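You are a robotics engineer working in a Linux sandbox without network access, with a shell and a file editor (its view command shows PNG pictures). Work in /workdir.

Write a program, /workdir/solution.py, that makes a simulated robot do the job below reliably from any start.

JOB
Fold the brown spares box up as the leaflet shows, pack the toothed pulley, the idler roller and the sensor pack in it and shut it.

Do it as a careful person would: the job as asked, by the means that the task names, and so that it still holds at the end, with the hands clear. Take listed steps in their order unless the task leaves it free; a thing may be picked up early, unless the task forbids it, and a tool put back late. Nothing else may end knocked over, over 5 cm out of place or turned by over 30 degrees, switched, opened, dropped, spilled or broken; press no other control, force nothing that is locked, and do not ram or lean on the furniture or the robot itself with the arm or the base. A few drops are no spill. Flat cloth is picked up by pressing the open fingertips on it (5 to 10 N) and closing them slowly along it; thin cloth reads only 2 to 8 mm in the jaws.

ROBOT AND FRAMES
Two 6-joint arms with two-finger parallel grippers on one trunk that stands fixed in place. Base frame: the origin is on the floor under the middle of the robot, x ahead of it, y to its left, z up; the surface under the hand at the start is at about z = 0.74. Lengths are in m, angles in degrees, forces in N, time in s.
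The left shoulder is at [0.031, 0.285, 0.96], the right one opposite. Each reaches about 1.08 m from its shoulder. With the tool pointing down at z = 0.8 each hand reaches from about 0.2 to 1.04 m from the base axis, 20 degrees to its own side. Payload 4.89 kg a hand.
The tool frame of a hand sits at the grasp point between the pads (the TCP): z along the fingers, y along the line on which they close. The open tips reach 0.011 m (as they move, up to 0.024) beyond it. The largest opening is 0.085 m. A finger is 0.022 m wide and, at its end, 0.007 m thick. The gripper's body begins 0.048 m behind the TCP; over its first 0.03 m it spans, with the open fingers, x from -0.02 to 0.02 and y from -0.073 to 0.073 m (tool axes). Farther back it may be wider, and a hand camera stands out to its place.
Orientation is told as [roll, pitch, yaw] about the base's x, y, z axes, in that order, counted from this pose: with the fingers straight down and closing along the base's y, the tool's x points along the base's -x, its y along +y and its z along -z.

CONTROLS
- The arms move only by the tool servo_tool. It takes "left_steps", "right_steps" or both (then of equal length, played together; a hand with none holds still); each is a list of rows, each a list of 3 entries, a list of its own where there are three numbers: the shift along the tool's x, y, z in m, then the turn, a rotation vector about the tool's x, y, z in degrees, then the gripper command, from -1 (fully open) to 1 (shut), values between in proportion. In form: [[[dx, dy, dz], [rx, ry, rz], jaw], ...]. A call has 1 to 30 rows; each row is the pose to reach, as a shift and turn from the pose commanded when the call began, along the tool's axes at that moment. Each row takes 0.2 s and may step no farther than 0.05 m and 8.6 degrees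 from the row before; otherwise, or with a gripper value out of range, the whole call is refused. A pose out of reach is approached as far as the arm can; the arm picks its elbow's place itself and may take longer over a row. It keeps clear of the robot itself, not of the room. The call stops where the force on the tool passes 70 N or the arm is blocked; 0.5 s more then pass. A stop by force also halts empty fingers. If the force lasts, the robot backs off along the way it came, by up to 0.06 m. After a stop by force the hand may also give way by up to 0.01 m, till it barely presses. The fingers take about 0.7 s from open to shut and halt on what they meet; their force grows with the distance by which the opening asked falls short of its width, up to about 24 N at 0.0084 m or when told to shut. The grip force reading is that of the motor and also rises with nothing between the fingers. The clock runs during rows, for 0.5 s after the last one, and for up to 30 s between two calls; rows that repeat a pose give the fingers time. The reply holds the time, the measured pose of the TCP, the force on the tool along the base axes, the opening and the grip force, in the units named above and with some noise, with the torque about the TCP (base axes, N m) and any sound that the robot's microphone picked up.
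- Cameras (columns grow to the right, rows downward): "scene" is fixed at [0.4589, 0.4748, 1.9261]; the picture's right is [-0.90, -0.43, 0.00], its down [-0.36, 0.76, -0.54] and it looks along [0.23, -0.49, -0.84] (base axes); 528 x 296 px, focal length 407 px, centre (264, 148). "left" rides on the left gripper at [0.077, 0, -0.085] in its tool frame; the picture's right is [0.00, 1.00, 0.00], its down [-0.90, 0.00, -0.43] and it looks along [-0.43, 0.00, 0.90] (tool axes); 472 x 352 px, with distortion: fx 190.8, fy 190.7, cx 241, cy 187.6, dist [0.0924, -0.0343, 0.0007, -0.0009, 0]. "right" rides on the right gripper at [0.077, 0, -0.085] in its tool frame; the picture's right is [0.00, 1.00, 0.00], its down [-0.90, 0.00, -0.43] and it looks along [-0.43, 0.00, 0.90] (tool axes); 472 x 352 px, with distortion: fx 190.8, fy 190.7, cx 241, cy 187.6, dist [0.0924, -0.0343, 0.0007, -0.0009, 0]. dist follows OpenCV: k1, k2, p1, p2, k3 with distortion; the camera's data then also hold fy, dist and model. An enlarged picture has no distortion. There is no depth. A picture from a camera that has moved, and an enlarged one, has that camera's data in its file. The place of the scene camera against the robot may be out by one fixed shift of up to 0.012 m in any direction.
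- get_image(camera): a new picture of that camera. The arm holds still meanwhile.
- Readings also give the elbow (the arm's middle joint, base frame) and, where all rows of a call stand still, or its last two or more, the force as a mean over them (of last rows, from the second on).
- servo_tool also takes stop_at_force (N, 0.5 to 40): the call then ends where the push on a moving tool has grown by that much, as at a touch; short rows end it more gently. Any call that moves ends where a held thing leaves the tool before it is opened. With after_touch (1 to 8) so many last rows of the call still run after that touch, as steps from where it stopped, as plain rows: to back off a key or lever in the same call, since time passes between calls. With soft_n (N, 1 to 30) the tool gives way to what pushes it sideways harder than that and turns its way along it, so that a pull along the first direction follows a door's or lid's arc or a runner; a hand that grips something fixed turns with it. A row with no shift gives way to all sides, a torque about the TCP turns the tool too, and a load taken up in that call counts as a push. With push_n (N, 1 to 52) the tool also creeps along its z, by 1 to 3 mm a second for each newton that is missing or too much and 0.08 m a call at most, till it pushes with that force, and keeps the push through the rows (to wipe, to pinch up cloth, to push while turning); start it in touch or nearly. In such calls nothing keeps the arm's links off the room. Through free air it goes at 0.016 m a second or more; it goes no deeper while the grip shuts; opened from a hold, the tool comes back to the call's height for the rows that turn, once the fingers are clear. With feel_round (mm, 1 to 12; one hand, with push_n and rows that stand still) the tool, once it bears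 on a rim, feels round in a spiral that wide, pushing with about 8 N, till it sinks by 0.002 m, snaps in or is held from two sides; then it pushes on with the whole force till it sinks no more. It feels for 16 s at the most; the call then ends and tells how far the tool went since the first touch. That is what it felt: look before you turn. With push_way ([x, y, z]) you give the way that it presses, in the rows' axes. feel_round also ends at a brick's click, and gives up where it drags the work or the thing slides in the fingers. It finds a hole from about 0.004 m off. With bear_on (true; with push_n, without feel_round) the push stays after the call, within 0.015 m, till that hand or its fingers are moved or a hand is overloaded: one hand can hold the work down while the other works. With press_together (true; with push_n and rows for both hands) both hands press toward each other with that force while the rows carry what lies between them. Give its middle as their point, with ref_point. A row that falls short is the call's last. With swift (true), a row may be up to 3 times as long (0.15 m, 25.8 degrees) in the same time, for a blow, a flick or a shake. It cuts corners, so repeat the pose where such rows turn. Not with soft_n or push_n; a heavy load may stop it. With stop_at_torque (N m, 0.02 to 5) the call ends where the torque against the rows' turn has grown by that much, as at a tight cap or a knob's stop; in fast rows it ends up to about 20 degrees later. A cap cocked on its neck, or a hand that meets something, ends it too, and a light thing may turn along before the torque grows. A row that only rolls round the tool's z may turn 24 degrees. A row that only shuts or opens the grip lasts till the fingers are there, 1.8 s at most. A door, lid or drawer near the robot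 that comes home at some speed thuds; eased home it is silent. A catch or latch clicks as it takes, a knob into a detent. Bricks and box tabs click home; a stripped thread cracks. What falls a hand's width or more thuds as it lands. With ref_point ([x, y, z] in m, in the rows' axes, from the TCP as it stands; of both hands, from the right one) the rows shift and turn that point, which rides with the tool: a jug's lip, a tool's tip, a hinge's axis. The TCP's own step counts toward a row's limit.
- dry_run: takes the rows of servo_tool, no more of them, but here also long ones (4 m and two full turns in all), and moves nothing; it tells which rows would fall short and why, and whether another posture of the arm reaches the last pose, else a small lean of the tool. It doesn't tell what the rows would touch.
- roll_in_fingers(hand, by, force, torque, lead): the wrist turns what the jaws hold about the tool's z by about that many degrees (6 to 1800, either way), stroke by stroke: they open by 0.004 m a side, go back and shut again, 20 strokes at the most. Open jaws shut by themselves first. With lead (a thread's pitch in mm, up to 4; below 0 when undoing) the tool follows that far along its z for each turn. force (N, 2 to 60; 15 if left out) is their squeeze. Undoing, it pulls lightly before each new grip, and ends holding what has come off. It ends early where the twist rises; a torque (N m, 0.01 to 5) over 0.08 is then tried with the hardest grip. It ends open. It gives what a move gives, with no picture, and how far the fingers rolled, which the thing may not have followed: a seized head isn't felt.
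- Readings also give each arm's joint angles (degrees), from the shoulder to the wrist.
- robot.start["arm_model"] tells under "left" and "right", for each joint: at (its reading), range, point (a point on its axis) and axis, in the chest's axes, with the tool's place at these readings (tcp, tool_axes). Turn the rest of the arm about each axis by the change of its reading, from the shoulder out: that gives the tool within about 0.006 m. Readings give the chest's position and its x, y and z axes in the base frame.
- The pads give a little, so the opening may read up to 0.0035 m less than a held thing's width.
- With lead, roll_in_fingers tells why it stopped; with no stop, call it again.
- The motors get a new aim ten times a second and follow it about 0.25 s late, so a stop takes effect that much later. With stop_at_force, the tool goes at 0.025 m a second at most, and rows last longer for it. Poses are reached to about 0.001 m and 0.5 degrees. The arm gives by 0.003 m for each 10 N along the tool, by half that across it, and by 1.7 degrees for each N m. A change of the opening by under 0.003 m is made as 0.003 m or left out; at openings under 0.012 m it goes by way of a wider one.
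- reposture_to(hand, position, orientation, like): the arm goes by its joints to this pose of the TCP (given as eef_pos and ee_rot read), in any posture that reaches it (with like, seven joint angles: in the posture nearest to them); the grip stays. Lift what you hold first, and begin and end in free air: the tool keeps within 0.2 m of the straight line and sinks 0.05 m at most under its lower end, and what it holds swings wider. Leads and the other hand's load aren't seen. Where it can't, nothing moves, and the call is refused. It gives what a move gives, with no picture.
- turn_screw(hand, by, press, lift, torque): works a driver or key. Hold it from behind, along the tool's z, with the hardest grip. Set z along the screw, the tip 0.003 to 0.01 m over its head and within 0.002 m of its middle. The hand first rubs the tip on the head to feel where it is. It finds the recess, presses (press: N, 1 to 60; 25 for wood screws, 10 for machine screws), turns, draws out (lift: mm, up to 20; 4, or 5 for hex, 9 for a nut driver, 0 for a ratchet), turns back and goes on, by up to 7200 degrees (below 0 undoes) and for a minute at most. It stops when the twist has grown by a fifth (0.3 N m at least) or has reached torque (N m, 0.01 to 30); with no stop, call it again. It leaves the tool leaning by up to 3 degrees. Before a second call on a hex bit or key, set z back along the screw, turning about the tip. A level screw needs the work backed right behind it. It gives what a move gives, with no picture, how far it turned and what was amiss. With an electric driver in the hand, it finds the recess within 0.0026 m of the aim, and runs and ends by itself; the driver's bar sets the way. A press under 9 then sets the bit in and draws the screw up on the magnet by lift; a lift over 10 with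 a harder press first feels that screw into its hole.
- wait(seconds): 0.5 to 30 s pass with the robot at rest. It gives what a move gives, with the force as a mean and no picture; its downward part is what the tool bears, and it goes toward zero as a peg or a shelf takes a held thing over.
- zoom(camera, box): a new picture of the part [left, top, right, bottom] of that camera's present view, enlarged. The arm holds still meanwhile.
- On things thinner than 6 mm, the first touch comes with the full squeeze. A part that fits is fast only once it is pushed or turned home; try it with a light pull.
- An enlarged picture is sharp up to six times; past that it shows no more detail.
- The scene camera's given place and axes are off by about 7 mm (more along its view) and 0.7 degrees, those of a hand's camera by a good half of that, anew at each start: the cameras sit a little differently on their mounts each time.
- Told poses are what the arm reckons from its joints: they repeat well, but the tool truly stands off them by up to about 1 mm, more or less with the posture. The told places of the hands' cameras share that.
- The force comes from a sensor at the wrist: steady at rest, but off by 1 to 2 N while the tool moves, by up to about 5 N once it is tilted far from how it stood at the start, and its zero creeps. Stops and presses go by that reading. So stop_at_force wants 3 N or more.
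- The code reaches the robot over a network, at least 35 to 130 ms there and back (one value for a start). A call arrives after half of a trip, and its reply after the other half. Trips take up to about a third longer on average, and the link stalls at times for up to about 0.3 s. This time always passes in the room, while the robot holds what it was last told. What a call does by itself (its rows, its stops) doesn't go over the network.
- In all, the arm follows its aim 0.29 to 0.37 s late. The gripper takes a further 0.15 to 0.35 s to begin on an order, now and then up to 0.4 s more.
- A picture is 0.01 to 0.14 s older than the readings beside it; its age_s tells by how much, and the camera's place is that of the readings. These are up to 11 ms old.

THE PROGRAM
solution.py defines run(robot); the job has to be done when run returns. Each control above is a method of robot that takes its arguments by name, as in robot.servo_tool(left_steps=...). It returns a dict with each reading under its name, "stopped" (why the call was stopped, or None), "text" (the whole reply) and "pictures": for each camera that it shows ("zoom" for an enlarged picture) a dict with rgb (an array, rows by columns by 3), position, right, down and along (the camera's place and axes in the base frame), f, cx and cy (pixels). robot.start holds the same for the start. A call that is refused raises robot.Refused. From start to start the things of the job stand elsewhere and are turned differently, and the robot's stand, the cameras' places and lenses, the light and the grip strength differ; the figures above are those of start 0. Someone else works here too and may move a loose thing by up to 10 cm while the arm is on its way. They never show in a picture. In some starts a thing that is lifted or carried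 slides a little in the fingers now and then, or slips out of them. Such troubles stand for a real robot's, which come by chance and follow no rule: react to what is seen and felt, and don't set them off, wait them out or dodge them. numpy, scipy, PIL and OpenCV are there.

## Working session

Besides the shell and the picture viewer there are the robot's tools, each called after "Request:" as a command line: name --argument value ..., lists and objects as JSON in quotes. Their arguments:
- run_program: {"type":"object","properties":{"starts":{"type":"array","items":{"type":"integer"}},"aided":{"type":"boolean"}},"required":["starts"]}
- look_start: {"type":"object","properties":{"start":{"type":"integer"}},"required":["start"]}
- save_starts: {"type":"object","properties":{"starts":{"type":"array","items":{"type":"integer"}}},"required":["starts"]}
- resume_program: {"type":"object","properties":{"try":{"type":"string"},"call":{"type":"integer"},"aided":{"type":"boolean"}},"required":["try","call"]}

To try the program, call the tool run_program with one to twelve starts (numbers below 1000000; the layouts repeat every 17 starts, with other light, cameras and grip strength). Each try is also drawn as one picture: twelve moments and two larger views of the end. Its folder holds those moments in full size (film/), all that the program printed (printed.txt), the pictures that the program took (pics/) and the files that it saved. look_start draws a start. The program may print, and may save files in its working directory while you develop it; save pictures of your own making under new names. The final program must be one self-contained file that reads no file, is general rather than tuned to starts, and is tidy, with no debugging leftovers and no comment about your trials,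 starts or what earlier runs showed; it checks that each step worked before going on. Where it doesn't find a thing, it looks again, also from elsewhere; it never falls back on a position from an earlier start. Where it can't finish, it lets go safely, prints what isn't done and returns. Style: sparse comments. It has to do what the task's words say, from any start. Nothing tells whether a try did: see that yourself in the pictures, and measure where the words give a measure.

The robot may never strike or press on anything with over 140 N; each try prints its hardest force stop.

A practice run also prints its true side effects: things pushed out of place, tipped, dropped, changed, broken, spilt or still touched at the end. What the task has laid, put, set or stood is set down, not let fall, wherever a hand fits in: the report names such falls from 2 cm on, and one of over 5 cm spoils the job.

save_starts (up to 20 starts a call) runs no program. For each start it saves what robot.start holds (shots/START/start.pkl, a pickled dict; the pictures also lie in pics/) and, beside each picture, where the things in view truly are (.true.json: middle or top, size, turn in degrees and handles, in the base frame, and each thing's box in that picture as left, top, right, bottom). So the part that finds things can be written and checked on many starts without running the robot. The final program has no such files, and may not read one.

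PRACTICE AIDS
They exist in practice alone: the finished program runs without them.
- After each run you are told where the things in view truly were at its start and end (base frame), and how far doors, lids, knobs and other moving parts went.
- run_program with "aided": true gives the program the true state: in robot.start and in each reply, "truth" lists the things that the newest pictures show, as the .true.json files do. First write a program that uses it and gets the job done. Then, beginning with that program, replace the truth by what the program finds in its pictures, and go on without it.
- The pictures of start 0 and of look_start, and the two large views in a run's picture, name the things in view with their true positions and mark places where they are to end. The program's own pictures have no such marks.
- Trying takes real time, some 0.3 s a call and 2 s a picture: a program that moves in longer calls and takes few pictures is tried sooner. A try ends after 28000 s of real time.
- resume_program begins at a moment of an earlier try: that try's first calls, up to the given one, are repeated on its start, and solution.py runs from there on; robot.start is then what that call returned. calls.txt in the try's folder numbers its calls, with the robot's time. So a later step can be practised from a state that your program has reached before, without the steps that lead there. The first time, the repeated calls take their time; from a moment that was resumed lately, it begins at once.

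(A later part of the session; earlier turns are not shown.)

```bash
cd /workdir/dev; cat p2_vision.py
```

```text
CARD = 2.8
NEAR, FAR = -1, 1
SIDE = {NEAR: 'near side', FAR: 'far side'}
WING = {NEAR: 'near wing', FAR: 'far wing'}
FRONT_EAR = {NEAR: 'near front ear', FAR: 'far front ear'}
BACK_EAR = {NEAR: 'near back ear', FAR: 'far back ear'}
PULLEY, ROLLER, SENSOR = ITEMS = ('toothed pulley', 'idler roller', 'sensor pack')
ITEM_TOP = 20.5
LEAST_SCORE = {PULLEY: 0.45, ROLLER: 0.35, SENSOR: 0.38}


def blank_panels():
    """For each panel: its parent, a point on its hinge, the way from the hinge, its flat outline."""
    def band(*half):
        return [(s * x, y) for x, y in half for s in (-1, 1)]

    panels = {
        'floor': (None, (0, 0), (0, 1), band((91.5, -86.5), (91.5, 86.5))),
        'front wall': ('floor', (0, 86.5), (0, 1), band((92.9, 86.5), (92.9, 139.5))),
        'wall top': ('front wall', (0, 139.5), (0, 1), band((88.6, 139.5), (88.6, 146.3))),
        'inner wall': ('wall top', (0, 146.3), (0, 1), band((88.6, 146.3), (86.2, 197))),
        'back wall': ('floor', (0, -86.5), (0, -1), band((92.9, -86.5), (92.9, -139.6))),
        'lid': ('back wall', (0, -139.6), (0, -1), band((87.5, -139.6), (87.5, -302.7))),
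        'flap': ('lid', (0, -302.7), (0, -1), band((82, -302.7), (70.5, -347.3))),
    }
    ear = [(95, 83.2), (141.8, 83.2), (141.8, 122.8), (132.4, 142.8), (95, 142.8)]
    wing = [(87.5, 147), (96, 148.8), (106, 154.8), (116.8, 166.8), (126.8, 182.8), (131.8, 196.8),
            (131.8, 279.2), (87.5, 296.4)]
    for s in (NEAR, FAR):
        panels[SIDE[s]] = ('floor', (s * 91.5, 0), (s, 0), [(s * x, y) for x in (91.5, 144.4) for y in (-83.2, 83.2)])
        panels[FRONT_EAR[s]] = (SIDE[s], (0, 84), (0, 1), [(s * x, y) for x, y in ear])
        panels[BACK_EAR[s]] = (SIDE[s], (0, -84), (0, -1), [(s * x, -y) for x, y in ear])
        panels[WING[s]] = ('lid', (s * 87, 0), (s, 0), [(s * x, -y) for x, y in wing])
        panels[f'tab {s}'] = ('inner wall', (0, 197), (0, 1), [(s * x, y) for x in (32, 68) for y in (190, 200.3)])
    return panels


PANELS = blank_panels()
PRISMS = {name: np.array([(x, y, z) for x, y in panel[3] for z in (0, CARD)]) for name, panel in PANELS.items()}
PANEL_CORNERS = np.split(np.arange(sum(map(len, PRISMS.values()))), np.cumsum([len(p) for p in PRISMS.values()])[:-1])


def placements(folds):
    """Rotation and shift of each panel in the box frame, at the given fold angles."""
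    placed = {None: (np.eye(3), np.zeros(3))}
    for name, (parent, hinge, (x, y), _) in PANELS.items():
        axes, shift = placed[parent]
        if folds.get(name):
            bend, hinge = turn(vec(y, -x, 0) * folds[name]), vec(*hinge, CARD / 2)
            axes, shift = axes @ bend, shift + axes @ (hinge - bend @ hinge)
        placed[name] = axes, shift
    return placed


def corners(folds):
    placed = placements(folds)
    return np.vstack([prism @ placed[name][0].T + placed[name][1] for name, prism in PRISMS.items()])


def cast(points, eye):
    """Where `points` appear on the plane z = 0, seen from `eye`."""
    return eye[:2] + (points[..., :2] - eye[:2]) * eye[2] / np.maximum(eye[2] - points[..., 2:], 30)


def lifted(points, z=0.0):
    return np.concatenate([points, np.full(points.shape[:-1] + (1,), float(z))], -1)


def tint(rgb):
    return np.log((rgb[..., 0] + 6) / (rgb[..., 2] + 6))


def brown_from(card, background):
    """The tint that parts card from background; upright panels are far browner than flat ones."""
    return background + min(card - background, 0.42) / 2


class View:
    """A picture with its camera. `mount` holds the camera's shift, turn and edge bias."""

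    def __init__(self, picture, mount):
        self.picture, self.rgb, self.mount = picture, picture['rgb'].astype(np.float32), mount
        self.eye, self.axes = self.camera(mount)

    def camera(self, mount):
        axes = np.column_stack([self.picture[key] for key in ('right', 'down', 'along')])
        return 1000 * np.asarray(self.picture['position']) + axes @ mount[:3], axes @ turn(mount[3:6])

    def sample(self, points):
        """Colours at a 2D array of world points, and which of them are in the picture and lit."""
        lens = self.picture
        ray = (points - self.eye) @ self.axes
        depth = np.maximum(ray[..., 2], 1e-3)
        x, y = np.clip(ray[..., 0] / depth, -1.5, 1.5), np.clip(ray[..., 1] / depth, -1.2, 1.2)
        k1, k2, p1, p2, k3 = np.zeros(5) if lens.get('dist') is None else lens['dist']
        r2 = x * x + y * y
        gain = 1 + r2 * (k1 + r2 * (k2 + r2 * k3))
        u = lens['cx'] - 0.5 + lens['f'] * (x * gain + 2 * p1 * x * y + p2 * (r2 + 2 * x * x))
        v = lens['cy'] - 0.5 + lens.get('fy', lens['f']) * (y * gain + p1 * (r2 + 2 * y * y) + 2 * p2 * x * y)
        rows, columns = self.rgb.shape[:2]
        seen = (u > 1) & (u < columns - 2) & (v > 1) & (v < rows - 2) & (abs(x) < 1.5) & (abs(y) < 1.2)
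        return cv2.remap(self.rgb, u.astype(np.float32), v.astype(np.float32), cv2.INTER_LINEAR), seen


def grid(xs, ys, z=0.0):
    return lifted(np.stack(np.meshgrid(xs, ys), -1), z)


def footprint(flat, shape, origin, pitch):
    """Mask of the panels whose corners lie at `flat`, on a grid that begins at `origin`."""
    mask = np.zeros(shape, np.uint8)
    for index in PANEL_CORNERS:
        hull = cv2.convexHull(np.round((flat[index] - origin) / pitch * 16).astype(np.int32))
        cv2.fillConvexPoly(mask, hull, 1, shift=4)
    return mask


def search_box(views, around, span, yaws, folds):
    """Rough frame of the box: where its outline best parts brown from not brown."""
    pitch, margin = 6, 66
    offsets = pitch * np.arange(-span // pitch - margin, span // pitch + margin + 1)
    points = grid(offsets, offsets) + around.origin
    total, count = np.zeros((2,) + points.shape[:2], np.float32)
    for view in views:
        rgb, seen = view.sample(points)
        seen &= rgb.max(-1) > 45
        if seen.any():
            total += np.clip(tint(rgb) - np.percentile(tint(rgb)[seen], 25), 0, 0.7) * seen
            count += seen
    known = (count > 0).astype(np.float32)
    brown = total / np.maximum(count, 1)
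    best, solid = (0.0, None), corners(folds)
    for yaw in yaws:
        flat = cast(solid @ turn(yaw * UP).T, views[0].eye - around.origin)
        inside = footprint(flat, (2 * margin + 1,) * 2, -margin * pitch, pitch)
        ring = cv2.dilate(inside, np.ones((9, 9), np.uint8)) - inside
        means = []
        for mask in (inside.astype(np.float32), ring.astype(np.float32)):
            covered = cv2.matchTemplate(known, mask, cv2.TM_CCORR)
            means.append(cv2.matchTemplate(brown, mask, cv2.TM_CCORR) / np.maximum(covered, 1))
            means[-1][covered < 0.35 * mask.sum()] = np.nan
        score = np.nan_to_num(means[0] - means[1])
        row, column = np.unravel_index(score.argmax(), score.shape)
        if score[row, column] > best[0]:
            best = score[row, column], Frame(*points[row + margin, column + margin], yaw)
    return best[1] if best[0] > 0.12 else None


def outline(eye, folds, clearance):
    """Points on the box's outline as seen from `eye`: their edges' corners, places and normals."""
    flat = cast(corners(folds), eye)
    hulls = [index[cv2.convexHull(flat[index].astype(np.float32), returnPoints=False)[:, 0]] for index in PANEL_CORNERS]
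    ends, places, normals, borders = [], [], [], []
    for hull in hulls:
        pairs = np.column_stack([hull, np.roll(hull, -1)])
        start, run = flat[hull], flat[pairs[:, 1]] - flat[hull]
        length = norm(run, axis=1)
        outward = run[:, ::-1] * (1, -1) / np.maximum(length, 1e-6)[:, None]
        borders.append((outward, (outward * start).sum(1)))
        for i in np.flatnonzero(length > 9):
            for along in np.arange(4, length[i] - 3, 3):
                ends.append(pairs[i])
                places.append(start[i] + run[i] * along / length[i])
                normals.append(outward[i])
    ends, places, normals = map(np.array, (ends, places, normals))
    probes = places[:, None] + normals[:, None] * np.linspace(0.2, clearance, 5)[:, None]
    covered = np.any([(probes @ outward.T <= limit).all(-1).any(-1) for outward, limit in borders], axis=0)
    return ends[~covered], places[~covered], normals[~covered]


def trace_outline(view, frame, folds, reach):
    """Rays, in the camera's axes, to where the card truly ends near its expected outline."""
    ends, places, normals = outline(frame.local(view.eye), folds, reach + 2)
    offsets = np.arange(-reach - 4, reach + 4.1, 0.5)
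    rgb, seen = view.sample(frame.world(lifted(places[:, None] + normals[:, None] * offsets[:, None])))
    usable = seen.all(1) & (rgb[:, -1].max(-1) > 45) & (rgb[:, 0].max(-1) > 30)
    if usable.sum() < 20:
        return ends[:0], np.zeros((0, 3)), 0
    ends, places, normals, rgb = ends[usable], places[usable], normals[usable], rgb[usable]
    card, background = np.percentile(tint(rgb[:, 0]), 65), np.percentile(tint(rgb[:, -1]), 35)
    excess = rgb[..., 0] - np.exp(background) * rgb[..., 2]
    fall = -np.gradient(cv2.GaussianBlur(excess, (9, 1), 1.5), axis=1)
    brown = tint(rgb) > brown_from(card, background)
    candidate = brown[:, :-16] & ~brown[:, 16:] & (rgb[:, 16:].max(-1) > 45)
    peak = 8 + (fall[:, 8:-8] * candidate).argmax(1)
    rows = np.arange(len(peak))
    before, top, after = (fall[rows, peak + i] for i in (-1, 0, 1))
    found = candidate[rows, peak - 8] & (top >= np.maximum(before, after)) & (top > 0.8) & (card - background > 0.15)
    offset = offsets[peak] + 0.25 * (after - before) / np.maximum(2 * top - before - after, 1e-6)
    rays = (frame.world(lifted(places + normals * offset[:, None])) - view.eye) @ view.axes
    return ends[found], (rays / norm(rays, axis=1)[:, None])[found], len(found)


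def fit_box(views, frame, folds, loose=None, calibrate=False, reaches=(14, 7, 4)):
    """Fit the box's frame, the `loose` folds (name: spread) and, if asked, the camera's mount.

    Returns frame, folds and mount, or None where the outline does not bear them out.
    """
    loose, z, mount = loose or {}, frame.origin[2], views[0].mount
    prior = np.r_[frame.origin[:2], frame.yaw, [folds.get(name, 0) for name in loose], np.zeros(7 * calibrate)]
    spread = np.r_[30, 30, 10, list(loose.values()), [5, 5, 5, 0.5, 0.5, 0.5, 0.5] * calibrate]
    values = np.r_[prior[:len(prior) - 7 * calibrate], mount[:7 * calibrate]]

    def unpack(values):
        return (Frame(*values[:2], z, values[2]), {**folds, **dict(zip(loose, values[3:]))},
                values[-7:] if calibrate else mount)

    def misses(values):
        frame, folds, mount = unpack(values)
        solid, pixels = frame.world(corners(folds)), []
        for view, (ends, rays, _) in zip(views, traces):
            eye, axes = view.camera(mount)
            plane = np.cross(solid[ends[:, 0]] - eye, solid[ends[:, 1]] - eye)
            sine = ((rays @ axes.T) * plane).sum(1) / norm(plane, axis=1)
            pixels.append(view.picture['f'] * sine - mount[6])
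        return np.concatenate(pixels + [(values - prior) / spread])

    for reach in reaches:
        frame, now, mount = unpack(values)
        views = [View(view.picture, mount) for view in views]
        traces = [trace_outline(view, frame, now, reach) for view in views]
        if sum(len(trace[0]) for trace in traces) < 40:
            return None
        result = least_squares(misses, values, bounds=(prior - 4 * spread, prior + 4 * spread),
                               loss='cauchy', f_scale=reach / 7, x_scale=spread, max_nfev=25)
        values = result.x
    close = abs(result.fun[:-len(values)]) < 1.2
    slopes = np.vstack([result.jac[:-len(values)][close], np.diag(1 / spread)])
    doubt = np.sqrt(np.diag(np.linalg.inv(slopes.T @ slopes)))
    if close.sum() < 0.5 * sum(trace[2] for trace in traces) or max(doubt[:2]) > 1 + calibrate or doubt[2] > 0.4:
        return None
    return unpack(values)


def fold_by_outline(view, frame, folds, name, angles):
    """The one of `angles` for a fold at which the box's outline best follows the rim of the brown."""
    def score(angle):
        _, places, normals = outline(frame.local(view.eye), {**folds, name: angle}, 4)
        rgb, seen = view.sample(frame.world(lifted(places[:, None] + normals[:, None] * [[-3], [3]])))
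        usable = seen.all(1) & (rgb.max(-1) > (30, 45)).all(1)
        return (np.clip(-np.diff(tint(rgb[usable])), 0, 0.3) - 0.08).sum() - 0.002 * abs(angle - folds.get(name, 0))

    return max(angles, key=score)


def fold_by_edges(view, frame, folds, name, angles):
    """The one of `angles` for an ear's fold at which its rim best follows edges in the picture."""
    rim = lifted(np.array(PANELS[name][3]), CARD / 2)
    rim = np.vstack([np.linspace(start, end, 12)[2:-1] for start, end in zip(rim[1:], np.roll(rim, -1, 0)[1:])])
    eye, scores = frame.local(view.eye), []
    for angle in angles:
        axes, shift = placements({**folds, name: angle})[name]
        flat = cast(rim @ axes.T + shift, eye).reshape(-1, 9, 2)
        run = flat[:, -1:] - flat[:, :1]
        across = run[..., ::-1] * (1, -1) / norm(run, axis=-1, keepdims=True)
        strips = flat[:, :, None] + across[:, :, None] * np.arange(-4, 4.1)[:, None]
        rgb, seen = view.sample(frame.world(lifted(strips.reshape(-1, 9, 2))))
        light = np.log(rgb.mean(-1) + 20)
        steps = np.minimum(abs(light[:, 2:] - light[:, :-2]), 0.2) * (1 - 0.1 * abs(np.arange(-3, 4)))
        scores.append((steps.max(1) * seen.all(1)).mean())
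    return angles[np.argmax(scores)]


def find_rim(views, points):
    """Index of the column of `points` at which the light table first gives way to the dark."""
    drops = []
    for view in views:
        rgb, seen = view.sample(points)
        light = np.where(seen, np.log(rgb.sum(-1) + 30), np.nan)
        drops.append(light[:, :-4] - light[:, 4:])
    drops = np.vstack(drops)
    share = (drops > 0.25).sum(0) / np.maximum(np.isfinite(drops).sum(0), 15)
    return int(np.argmax(share > 0.6 * share.max())) + 3 if share.max() > 0.4 else None


def ring_means(light, pitch, inner, outer, sectors):
    """For each pixel, the mean of `light` in each sector of a ring around it."""
    offsets = pitch * np.arange(-(outer // pitch), outer // pitch + 1)
    x, y = np.meshgrid(offsets, offsets)
    ring = (np.hypot(x, y) >= inner) & (np.hypot(x, y) <= outer)
    sector = np.round(np.arctan2(y, x) / (2 * np.pi) * sectors) % sectors
    kernels = [np.float32(ring & (sector == i)) for i in range(sectors)]
    return np.array([cv2.filter2D(light, -1, kernel / kernel.sum()) for kernel in kernels])


def wheel_scores(item, light, pitch):
    """The pulley is a plain disc with a dark bore, the roller a light ring in a dark tyre."""
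    bore = ring_means(light, pitch, 0, 2.2, 1)[0]
    hub, rim = ring_means(light, pitch, 5.5, 9, 8), ring_means(light, pitch, 13, 17, 8)
    if item == PULLEY:
        return np.sort(hub, 0)[1] - bore - 1.5 * abs(rim - hub.mean(0)).mean(0) - 2 * np.maximum(4.0 - rim.mean(0), 0)
    around = np.sort(ring_means(light, pitch, 24, 29, 8), 0)[3]
    return np.minimum((hub - rim).min(0), around - rim.max(0)) + 0.2 * np.clip(hub.mean(0) - bore, -1, 1)


def pack_scores(blue, light, pitch, eye, yaw):
    """The sensor pack is blue, but for a white half of its top with a bar code; it may lie upside down."""
    size = 56 // pitch

    def mask(xs, ys, zs=(0,)):
        points = cast(np.array([(x, y, z) for x in xs for y in ys for z in zs]) @ turn(yaw * UP).T, eye)
        hull = cv2.convexHull(np.round((points / pitch + size) * 16).astype(np.int32))
        return cv2.fillConvexPoly(np.zeros((2 * size + 1,) * 2, np.uint8), hull, 1, shift=4)

    def contrast(picture, inside, whole):
        rest = whole > inside
        return cv2.filter2D(picture, -1, inside / inside.sum() - rest / rest.sum())

    body, label, code = mask((-33, 33), (-20, 20), (0, -ITEM_TOP)), mask((-33, 33), (-20, -1)), mask((-22, 22), (-13, -7))
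    surround = cv2.dilate(body, np.ones((16 // pitch + 1,) * 2, np.uint8))
    barred = -contrast(light, code, mask((-30, 30), (-18, -3)))
    upright = contrast(blue, body > label, surround) + np.clip(barred, -0.05, 0.15)
    return np.maximum(upright, contrast(blue, body > 0, surround) + 0.05)


def find_item(view, item, around, span, allowed):
    """Frame of the likeliest place of `item` within `span` of `around` where `allowed` holds."""
    pitch = 1 if span <= 60 else 2
    offsets = np.arange(-span - 56, span + 57, pitch)
    points = grid(offsets, offsets, ITEM_TOP) + around.origin
    rgb, seen = view.sample(points)
    valid = cv2.erode(np.uint8(seen), np.ones((40 // pitch,) * 2, np.uint8), borderValue=0) & allowed(points)
    valid &= abs(points - around.origin)[..., :2].max(-1) <= span
    if not valid.any():
        return None
    light = np.log(rgb.mean(-1) + 20)

    def peak(scores):
        index = np.unravel_index(np.where(valid, scores, -9).argmax(), scores.shape)
        return scores[index], points[index]

    if item == SENSOR:
        lit = seen & (light > np.median(light[seen]) - 0.3)
        excess = rgb[..., 2] * np.exp(np.percentile(tint(rgb)[lit], 15)) - rgb[..., 0]
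        blue = np.clip(2.6 * excess / (rgb[..., 2] + np.percentile(rgb[..., 2][seen], 80)), 0, 0.7)
        eye = view.eye - peak(cv2.blur(blue, (30 // pitch,) * 2) - cv2.blur(blue, (90 // pitch,) * 2))[1]
        yaw = 0
        for turns in (range(0, 360, 15), range(-9, 10, 3), (-1, 0, 1)):
            score, place, yaw = max(((*peak(pack_scores(blue, light, pitch, eye, yaw + t)), yaw + t) for t in turns),
                                    key=lambda found: found[0])
    else:
        (score, place), yaw = peak(wheel_scores(item, light, pitch)), 0
    return Frame(*place[:2], around.origin[2], wrap(yaw, 180)) if score > LEAST_SCORE[item] else None
```

```bash
cd /workdir/dev; sed -n 1,420p p3_job.py
```

```text
OUTWARD = {LEFT: 1, RIGHT: -1}
LATCHED_FOLDS = {'front wall': 90, 'wall top': 93, 'inner wall': 86, **dict.fromkeys([*SIDE.values(), *FRONT_EAR.values()], 90)}
ITEM_WIDTH = {PULLEY: 42, ROLLER: 38, SENSOR: 40}
SENSOR_LENGTH = 66
ITEM_RADIUS = {PULLEY: 21, ROLLER: 19, SENSOR: 39}
ITEM_SLOT = {PULLEY: (-43, 10), ROLLER: (44, 10), SENSOR: (0, -42)}

# Where the working hand's camera looks from (tip, yaw), and where and how the other hand holds the box.
Look = namedtuple('Look', 'hand tip yaw')
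Hold = namedtuple('Hold', 'hand spot lean force against yaw', defaults=((0, 0), 0))
OVER_BACK = Look(RIGHT, (0, -120, 170), 90)
OVER_LID = Look(RIGHT, (0, -320, 170), 90)
OVER_TRAY = Look(RIGHT, (20, -90, 210), 0)
OVER_FRONT = Look(LEFT, (0, 140, 170), -90)
OVER_ITEMS = Look(LEFT, (30, 30, 170), 0)
HOLD_BACK = Hold(RIGHT, (0, -40), (0, -25), 42)
HOLD_FRONT = Hold(LEFT, (0, 40), (0, 25), 42)


class Bench:
    """Knows where the table and the box are, and brings the box within reach of both hands."""

    def __init__(self, robot):
        self.arms = Arms(robot)
        self.mount = {hand: np.zeros(7) for hand in HANDS}
        self.bias = {hand: np.zeros(4) for hand in HANDS}
        self.table = Frame(0, 0, 740)
        self.box, self.folds, self.items = {}, {}, {}
        self.edge = self.left_end = self.station = self.holding = None

    def view(self, hand):
        self.arms.settle(hand)
        return View(self.arms.call('get_image', camera=hand)['pictures'][hand], self.mount[hand])

    def set_box(self, hand, frame):
        """Each arm reckons its place a little differently, so each has its own frame of the box."""
        for other in HANDS:
            self.box[other] = Frame(*(np.r_[frame.origin, frame.yaw] + self.bias[other] - self.bias[hand]))

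    def rise(self, hand, height):
        missing = self.table.origin[2] + height - self.arms.tip(hand)[2]
        if missing > 3:
            self.arms.shift(hand, missing * UP)

    def stand_by(self, hand):
        self.rise(hand, 110)
        self.arms.go(hand, self.table.reach(hand, (self.edge + 80, {LEFT: 300, RIGHT: -560}[hand], 260), gap=OPEN))

    def survey(self):
        for hand in HANDS:
            self.rise(hand, 330)
        for x, y, z in ((600, 200, 400), (520, 130, 450), (700, 260, 380)):
            self.arms.move({hand: [self.table.reach(hand, (x, OUTWARD[hand] * y - 20, z), gap=OPEN)] for hand in HANDS})
            views = [self.view(hand) for hand in HANDS]
            box = search_box(views, Frame(700, -150, self.table.origin[2]), 400, range(-180, 180, 4), {})
            if not box:
                continue
            x, y, z = box.origin
            xs, ys = np.arange(x - 40, 280, -4), np.arange(y + 200, 800, 4)
            front = find_rim(views, grid(xs, np.arange(-600, 300, 10), z))
            if front is None:
                continue
            left = find_rim(views[:1], grid(xs[front] + np.arange(30, 330, 10), ys, z).transpose(1, 0, 2))
            self.edge, self.left_end = xs[front], ys[left] if left else 500
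            self.set_box(LEFT, box)
            self.choose_station()
            return
        raise Failed('the blank was not found')

    def choose_station(self):
        """The box is folded square to the table's edge, where the left hand still reaches its lid."""
        for y in range(-150, -40, 10):
            self.station = Frame(self.edge + 105, y, self.table.origin[2])
            farthest = self.station.pose((35, -190, 100), lean=(-10, 20)), self.station.pose((145, 60, 110), lean=(0, 10))
            if all(stretch(LEFT, pose) < LONGEST_STRETCH + 5 for pose in farthest):
                return

    def calibrate(self, hand):
        """Find how the hand's camera sits on its mount, from four views of the flat blank."""
        self.stand_by(RIGHT if hand == LEFT else LEFT)
        out = OUTWARD[hand]
        for _ in range(3):
            x, y, z = self.box[hand].origin
            over, views = Frame(min(x, self.edge + 170), y + {LEFT: 40, RIGHT: -100}[hand], z), []
            self.rise(hand, 150)
            for aside, height, yaw in ((90, 240, -90), (90, 170, 0), (-90, 240, 90), (-70, 150, 0)):
                self.arms.go(hand, over.reach(hand, (0, out * aside, height), out * yaw, gap=OPEN))
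                views.append(self.view(hand))
            rough = search_box(views[-2:], self.box[hand], 150, self.box[hand].yaw + np.arange(-48, 49, 3), {})
            fit = rough and fit_box(views, rough, {}, calibrate=True, reaches=(18, 10, 6, 4))
            self.box[hand] = fit[0] if fit else rough or self.box[hand]
            if fit and all(fit_box([View(view.picture, fit[2])], fit[0], {}, reaches=(4,)) for view in views[::2]):
                self.mount[hand] = fit[2]
                return
        raise Failed(f'the {hand} camera could not be set on the blank')

    def feel_table(self, hand):
        box, spot = self.box[hand], (0, OUTWARD[hand] * 110)
        self.arms.go(hand, box.pose((*spot, 100)), box.pose((*spot, 14)))
        self.arms.settle(hand)
        if not self.arms.touch(hand, -25 * UP, step=1):
            raise Failed('the blank was not felt under the hand')
        self.box[hand] = Frame(*box.origin[:2], self.arms.tip(hand)[2] - CARD, box.yaw)
        self.arms.shift(hand, 15 * UP, step=5)
        self.rise(hand, 110)

    def gauge(self):
        """Set both arms and their cameras on the blank where it will be folded."""
        for hand in HANDS:
            self.feel_table(hand)
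            felt = self.box[hand]
            self.bias[hand] = np.array([0, 0, felt.origin[2] - self.table.origin[2], 0])
            self.stand_by(hand)
        for hand in HANDS:
            self.calibrate(hand)
        skew = np.r_[self.box[RIGHT].origin - self.box[LEFT].origin, self.box[RIGHT].yaw - self.box[LEFT].yaw]
        if abs(skew).max() < 5:
            self.bias[RIGHT] = self.bias[LEFT] + skew
        self.set_box(RIGHT, self.box[RIGHT])

    def glance(self, look, aside=(0, 0, 0)):
        self.rise(look.hand, 110)
        self.arms.go(look.hand, self.box[look.hand].reach(look.hand, vec(*look.tip) + aside, look.yaw, gap=OPEN))
        return self.view(look.hand)

    def look(self, look, insist=True):
        """Find the box anew from above and return the view; other places are tried if need be."""
        hand, loose = look.hand, {name: 8 for name in self.folds if not (self.latched() and name in LATCHED_FOLDS)}
        for aside in ((0, 0, 0), (0, 0, 0), (-30, OUTWARD[hand] * 30, 60), (20, OUTWARD[hand] * 50, 120)):
            box, view = self.box[hand], self.glance(look, aside)
            fit = fit_box([view], box, self.folds, loose)
            if not fit:
                rough = search_box([view], box, 140, box.yaw + np.arange(-45, 46, 3), self.folds)
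                fit = rough and fit_box([view], rough, self.folds, loose)
            if fit:
                self.set_box(hand, fit[0])
            if (fit and norm(fit[0].origin - box.origin) < 25) or not (fit or insist):
                return view
        raise Failed('the box was lost from sight')

    def latched(self):
        return self.folds.get('front wall') == 90

    def on_station(self, distance, angle):
        box = self.box[LEFT]
        return norm((box.origin - self.station.origin)[:2]) < distance and abs(wrap(box.yaw)) < angle

    def drag_frames(self):
        """The box's way to its station: first turned and drawn in, then slid along the edge."""
        (x, y, z), yaw, (to_x, to_y, _) = self.box[LEFT].origin, wrap(self.box[LEFT].yaw), self.station.origin
        drawn = [Frame(x + (to_x - x) * t, y, z, yaw * (1 - t)) for t in np.linspace(0, 1, 10)]
        return drawn + [Frame(to_x, y + (to_y - y) * t, z) for t in np.linspace(0.2, 1, 5)]

    def drag(self):
        """Slide the box a stretch toward its station, with a fingertip on each end."""
        arms, frames, ways = self.arms, self.drag_frames(), {}
        ends = {RIGHT: -240 if self.folds.get('flap') else -325, LEFT: 30 if self.folds.get('front wall') else 170}
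        travel = [max(norm(frame.world((0, y, 0)) - frames[0].world((0, y, 0))) for y in ends.values()) for frame in frames]
        frames = frames[:np.argmax(np.r_[travel, np.inf] > 130)]
        for hand, y in ends.items():
            x = 0 if self.folds else np.clip(self.station.origin[0] - frames[0].world((0, y, 0))[0], -30, 55)
            tips, lean = [self.table.local(frame.world((x, y, 0))) for frame in frames], (0, 0)
            for tip in tips:
                lean = self.table.lean_to_reach(hand, tip + 70 * UP, lean)
            ways[hand] = [self.table.pose(tip, -90 if hand == LEFT else 0, lean) for tip in tips]
            arms.go(hand, raised(ways[hand][0], 100), raised(ways[hand][0], 30))
        for hand in HANDS:
            arms.settle(hand)
            if not arms.touch(hand, -40 * UP, step=1.5) or arms.aim[hand].place[2] > ways[hand][0].place[2] + 14:
                raise Blocked('no card under the hand')
            depth = arms.aim[hand].place[2] - ways[hand][0].place[2] - 8
            ways[hand] = [raised(pose, depth) for pose in ways[hand]]
        arms.move({hand: way[:1] for hand, way in ways.items()})
        arms.move(ways, step=12)
        for height in (10, 22, 100):
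            arms.move({hand: [raised(way[-1], height)] for hand, way in ways.items()})
        self.set_box(LEFT, frames[-1])

    def hold(self, hold, look):
        """Have one hand bear on the box while the other finds it exactly."""
        for _ in range(3):
            if hold != self.holding:
                self.release()
                if self.outward_move(hold.hand, hold.spot) > self.outward_move(look.hand, look.tip):
                    self.hover(hold)
                self.look(look)
                if not self.on_station(30, 8):
                    self.bring_to_station()
                    self.look(look)
                self.bear_on(hold)
            self.look(look)
            if norm(self.box[hold.hand].local(self.arms.tip(hold.hand))[:2] - hold.spot) < 12:
                return
            self.release()
        raise Failed('the box could not be held down')

    def outward_move(self, hand, spot):
        return OUTWARD[hand] * (spot[1] - self.box[hand].local(self.arms.tip(hand))[1])

    def hold_pose(self, hold, height):
        box = self.box[hold.hand]
        return box.pose((*hold.spot, height), hold.yaw, box.lean_to_reach(hold.hand, (*hold.spot, 0), hold.lean))

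    def hover(self, hold):
        self.arms.go(hold.hand, self.hold_pose(hold, 100))

    def bear_on(self, hold):
        arms, hand, box = self.arms, hold.hand, self.box[hold.hand]
        self.hover(hold)
        arms.go(hand, self.hold_pose(hold, 70))
        arms.settle(hand)
        if arms.touch(hand, self.hold_pose(hold, 9).place - arms.aim[hand].place, force=8, step=5):
            raise Blocked('something is under the hand')
        arms.go(hand, self.hold_pose(hold, 7), step=4)
        self.holding = hold
        arms.press(hand, -UP, hold.force, rows=8, keep=True)
        for _ in range(2):
            # The arm bends under its own push; take out the sideways load that this leaves.
            ease = (arms.force(hand) - box.axes @ (*hold.against, 0)) * (0.22, 0.22, 0)
            if norm(ease) > 0.6:
                arms.press(hand, -UP, hold.force, ease, keep=True)

    def release(self):
        if self.holding:
            hand, self.holding = self.holding.hand, None
            self.arms.shift(hand, 32 * UP, step=8)
            self.arms.sync(hand)
            self.rise(hand, 100)

    def back_off(self):
        """Take both hands off whatever they have met."""
        self.holding = None
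        for hand in HANDS:
            self.arms.sync(hand)
            try:
                if self.arms.aim[hand].gap < 20 and self.arms.gap(hand) > 2:
                    if self.arms.gap(hand) > 30:
                        self.arms.touch(hand, -80 * UP, force=3)
                    self.arms.grip(hand, self.arms.gap(hand) + 14)
                self.arms.shift(hand, -30 * self.arms.aim[hand].axes[:, 2], step=6)
                self.arms.settle(hand)
                self.rise(hand, 130)
            except Blocked:
                continue

    def attempt(self, what, action, *arguments, tries=4):
        """Run `action` until it reports success."""
        for _ in range(tries):
            try:
                if action(*arguments):
                    return
            except Blocked:
                self.back_off()
        raise Failed(f'could not {what}')


class Picker(Bench):
    """Finds and carries the loose parts with the left hand."""

    def on_table(self, points):
        return (points[..., 0] > self.edge) & (points[..., 0] < self.edge + 620) & (points[..., 1] < self.left_end)

    def spot_item(self, view, item, around, span):
        others = [place.origin for name, place in self.items.items() if name != item]

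        def allowed(points):
            apart = [norm((points - other)[..., :2], axis=-1) > 30 for other in others]
            return np.all([self.on_table(points)] + apart, axis=0)

        return find_item(view, item, around, span, allowed)

    def find_items(self, wanted):
        """Look over the table until each of the `wanted` items has been seen."""
        for item in wanted:
            self.items.pop(item, None)
        for ahead, y, yaw in ((170, 170, 0), (330, 170, 0), (170, 30, 0), (330, 300, 0), (120, 300, 0), (250, 120, 60)):
            self.rise(LEFT, 110)
            self.arms.go(LEFT, self.table.reach(LEFT, (self.edge + min(ahead, 200), y, 290), yaw, gap=OPEN),
                         self.table.reach(LEFT, (self.edge + ahead, y, 290), yaw, gap=OPEN))
            view = self.view(LEFT)
            for item in (SENSOR, ROLLER, PULLEY):
                if item in wanted and item not in self.items:
                    found = self.spot_item(view, item, Frame(self.edge + ahead + 30, y, self.box[LEFT].origin[2]), 300)
                    self.items.update({item: found} if found else {})
            if all(item in self.items for item in wanted):
                return
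        raise Failed('not found: ' + ', '.join(item for item in wanted if item not in self.items))

    def in_box(self, place, margin=0):
        x, y, _ = self.box[LEFT].local(place.origin)
        return self.latched() and abs(x) < 90 - margin and -82 + margin < y < 78 - margin

    def item_floor(self, place):
        return self.box[LEFT].origin[2] + CARD * self.in_box(place)

    def lean_at(self, place):
        return self.table.lean_to_reach(LEFT, self.table.local(place.origin) + 60 * UP)

    def clearance(self, item, yaw, width):
        """How far the fingers keep from the walls and the other items when they take this one."""
        place = self.items[item]
        hand = Frame(*place.origin, yaw)
        gaps = [norm(np.maximum(abs(hand.local(other.origin)[:2]) - (11, width / 2 + 27), 0)) - ITEM_RADIUS[name]
                for name, other in self.items.items() if name != item]
        if self.latched():
            fingers = hand.world(grid((-14, 14), np.linspace(-1, 1, 5) * (width / 2 + 29)))
            outside = (abs(self.box[LEFT].local(fingers)[..., :2]) - (91.5, 83)).max(-1)
            gaps.append((-outside if self.in_box(place) else outside).min() - 4)
        return min(gaps)

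    def grasp_pose(self, item):
        """The hand shut on the item, turned the way that leaves the fingers most room."""
        place, lean = self.items[item], self.lean_at(self.items[item])
        natural = np.degrees(np.arctan2(-lean[1], -lean[0])) if lean.any() else self.box[LEFT].yaw
        if item == SENSOR:
            choices = [(place.yaw, ITEM_WIDTH[item], 0), (wrap(place.yaw + 90, 180), SENSOR_LENGTH, 8)]
        else:
            choices = [(natural + aside, ITEM_WIDTH[item], abs(aside) / 30) for aside in range(-90, 91, 15)]
        yaw, width, _ = max(choices, key=lambda choice: min(self.clearance(item, *choice[:2]), 8) - choice[2])
        height = 2 + np.radians((width / 2 + 8) * abs(lean @ polar(1, yaw + 90)) + 11 * abs(lean @ polar(1, yaw)))
        return self.table.pose(self.table.local((*place.origin[:2], self.item_floor(place) + height)), yaw, lean, width)

    def home_in(self, item):
        """Look at the item from two heights until it is seen twice in the same place."""
        for _ in range(4):
            grasp = self.grasp_pose(item)
            self.rise(LEFT, 110)
            above = self.table.local(grasp.place) + (-10, 10, 130)
            self.arms.go(LEFT, self.table.reach(LEFT, above, heading(grasp), gap=OPEN))
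            if not self.track(item, 130):
                self.find_items([item])
                continue
            seen = self.items[item]
            self.arms.go(LEFT, raised(self.grasp_pose(item), 60)._replace(gap=OPEN))
            if self.track(item, 30) and norm(self.items[item].origin - seen.origin) < 4:
                return True
        return False

    def track(self, item, span):
        last = self.items[item]
        found = self.spot_item(self.view(LEFT), item, Frame(*last.origin[:2], self.item_floor(last)), span)
        if found:
            self.items[item] = Frame(*found.origin[:2], self.box[LEFT].origin[2], found.yaw)
        return found

    def pick(self, item):
        """Grip the item; returns the grasp, or None."""
        if not self.home_in(item):
            return None
        arms, grasp = self.arms, self.grasp_pose(item)
        gap = min(grasp.gap + (26 if self.clearance(item, heading(grasp), grasp.gap) > 4 else 14), OPEN)
        arms.go(LEFT, raised(grasp, 62)._replace(gap=gap))
        arms.settle(LEFT)
        arms.touch(LEFT, grasp.place - arms.aim[LEFT].place, force=6, step=5)
        if arms.aim[LEFT].place[2] > grasp.place[2] + 5:
            return None
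        arms.grip(LEFT, 0)
        if self.carrying():
            return arms.aim[LEFT]
        arms.grip(LEFT, gap)
        return None

    def carrying(self):
        return self.arms.gap(LEFT) > 15

    def carry(self, item, route, floor):
        """Take the item through the frames that `route` gives for its foot, and set it down at height `floor`.

        If it meets something on the way down, it is taken back. Tells whether it arrived.
        """
        arms, grasp = self.arms, self.pick(item)
        if not grasp:
            return False
        place = self.items[item]
        start = Frame(*place.origin[:2], self.item_floor(place), place.yaw if item == SENSOR else heading(grasp))
        stops = route(start)
        for way, height in ((stops, floor), (stops[::-1], start.origin[2])):
            for stop in way:
                arms.go(LEFT, Pose(stop.world(start.local(grasp.place)), stop.axes @ start.axes.T @ grasp.axes, 0), step=20)
                if not self.carrying():
                    return False
            arms.settle(LEFT)
            hindered = arms.touch(LEFT, (height + 16 - way[-1].origin[2]) * UP, force=5, step=5)
            if not hindered or not self.carrying():
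                break
        if not self.carrying():
            return False
        arms.settle(LEFT)
        arms.touch(LEFT, -19 * UP, force=3, step=1.5)
        set_down = self.carrying()
        arms.grip(LEFT, max(arms.gap(LEFT), ITEM_WIDTH[item]) + 14)
        arms.shift(LEFT, 30 * UP, step=10)
        self.rise(LEFT, 110)
        self.items[item] = Frame(*way[-1].origin[:2], place.origin[2], way[-1].yaw)
        return set_down and way is stops

    def in_the_way(self, place, radius):
        """Whether a thing at `place` would be met by the box or by the hands that fold it."""
        x, y, _ = self.station.local(place)
        swept = np.array([frame.local(place)[:2] for frame in self.drag_frames()])
        near_blank = (abs(swept - (0, -74)) < vec(145, 274) + radius + 15).all(1).any()
        return near_blank or (abs(x) < 200 + radius and -450 < y < 245 + radius)

    def hard_to_reach(self, item):
        return not self.in_box(self.items[item]) and norm(self.lean_at(self.items[item])) > 3

    def park(self, item):
        """Set the item down on a free and handy spot beside the station."""
        def room(spot):
            nearest = min([norm(spot - other.origin) for name, other in self.items.items() if name != item] + [95])
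            barred = self.in_the_way(spot, 50 if item == SENSOR else 35)
            return nearest - 200 * barred - norm(spot - self.items[item].origin) / 50

        def route(start):
            spots = grid(self.edge + np.arange(60, 300, 15), np.arange(self.left_end - 45, 0, -15), start.origin[2])
            spot = max(spots.reshape(-1, 3), key=room)
            return [Frame(*start.origin + 30 * UP, start.yaw), Frame(*spot + 30 * UP, 0 if item == SENSOR else start.yaw)]
```

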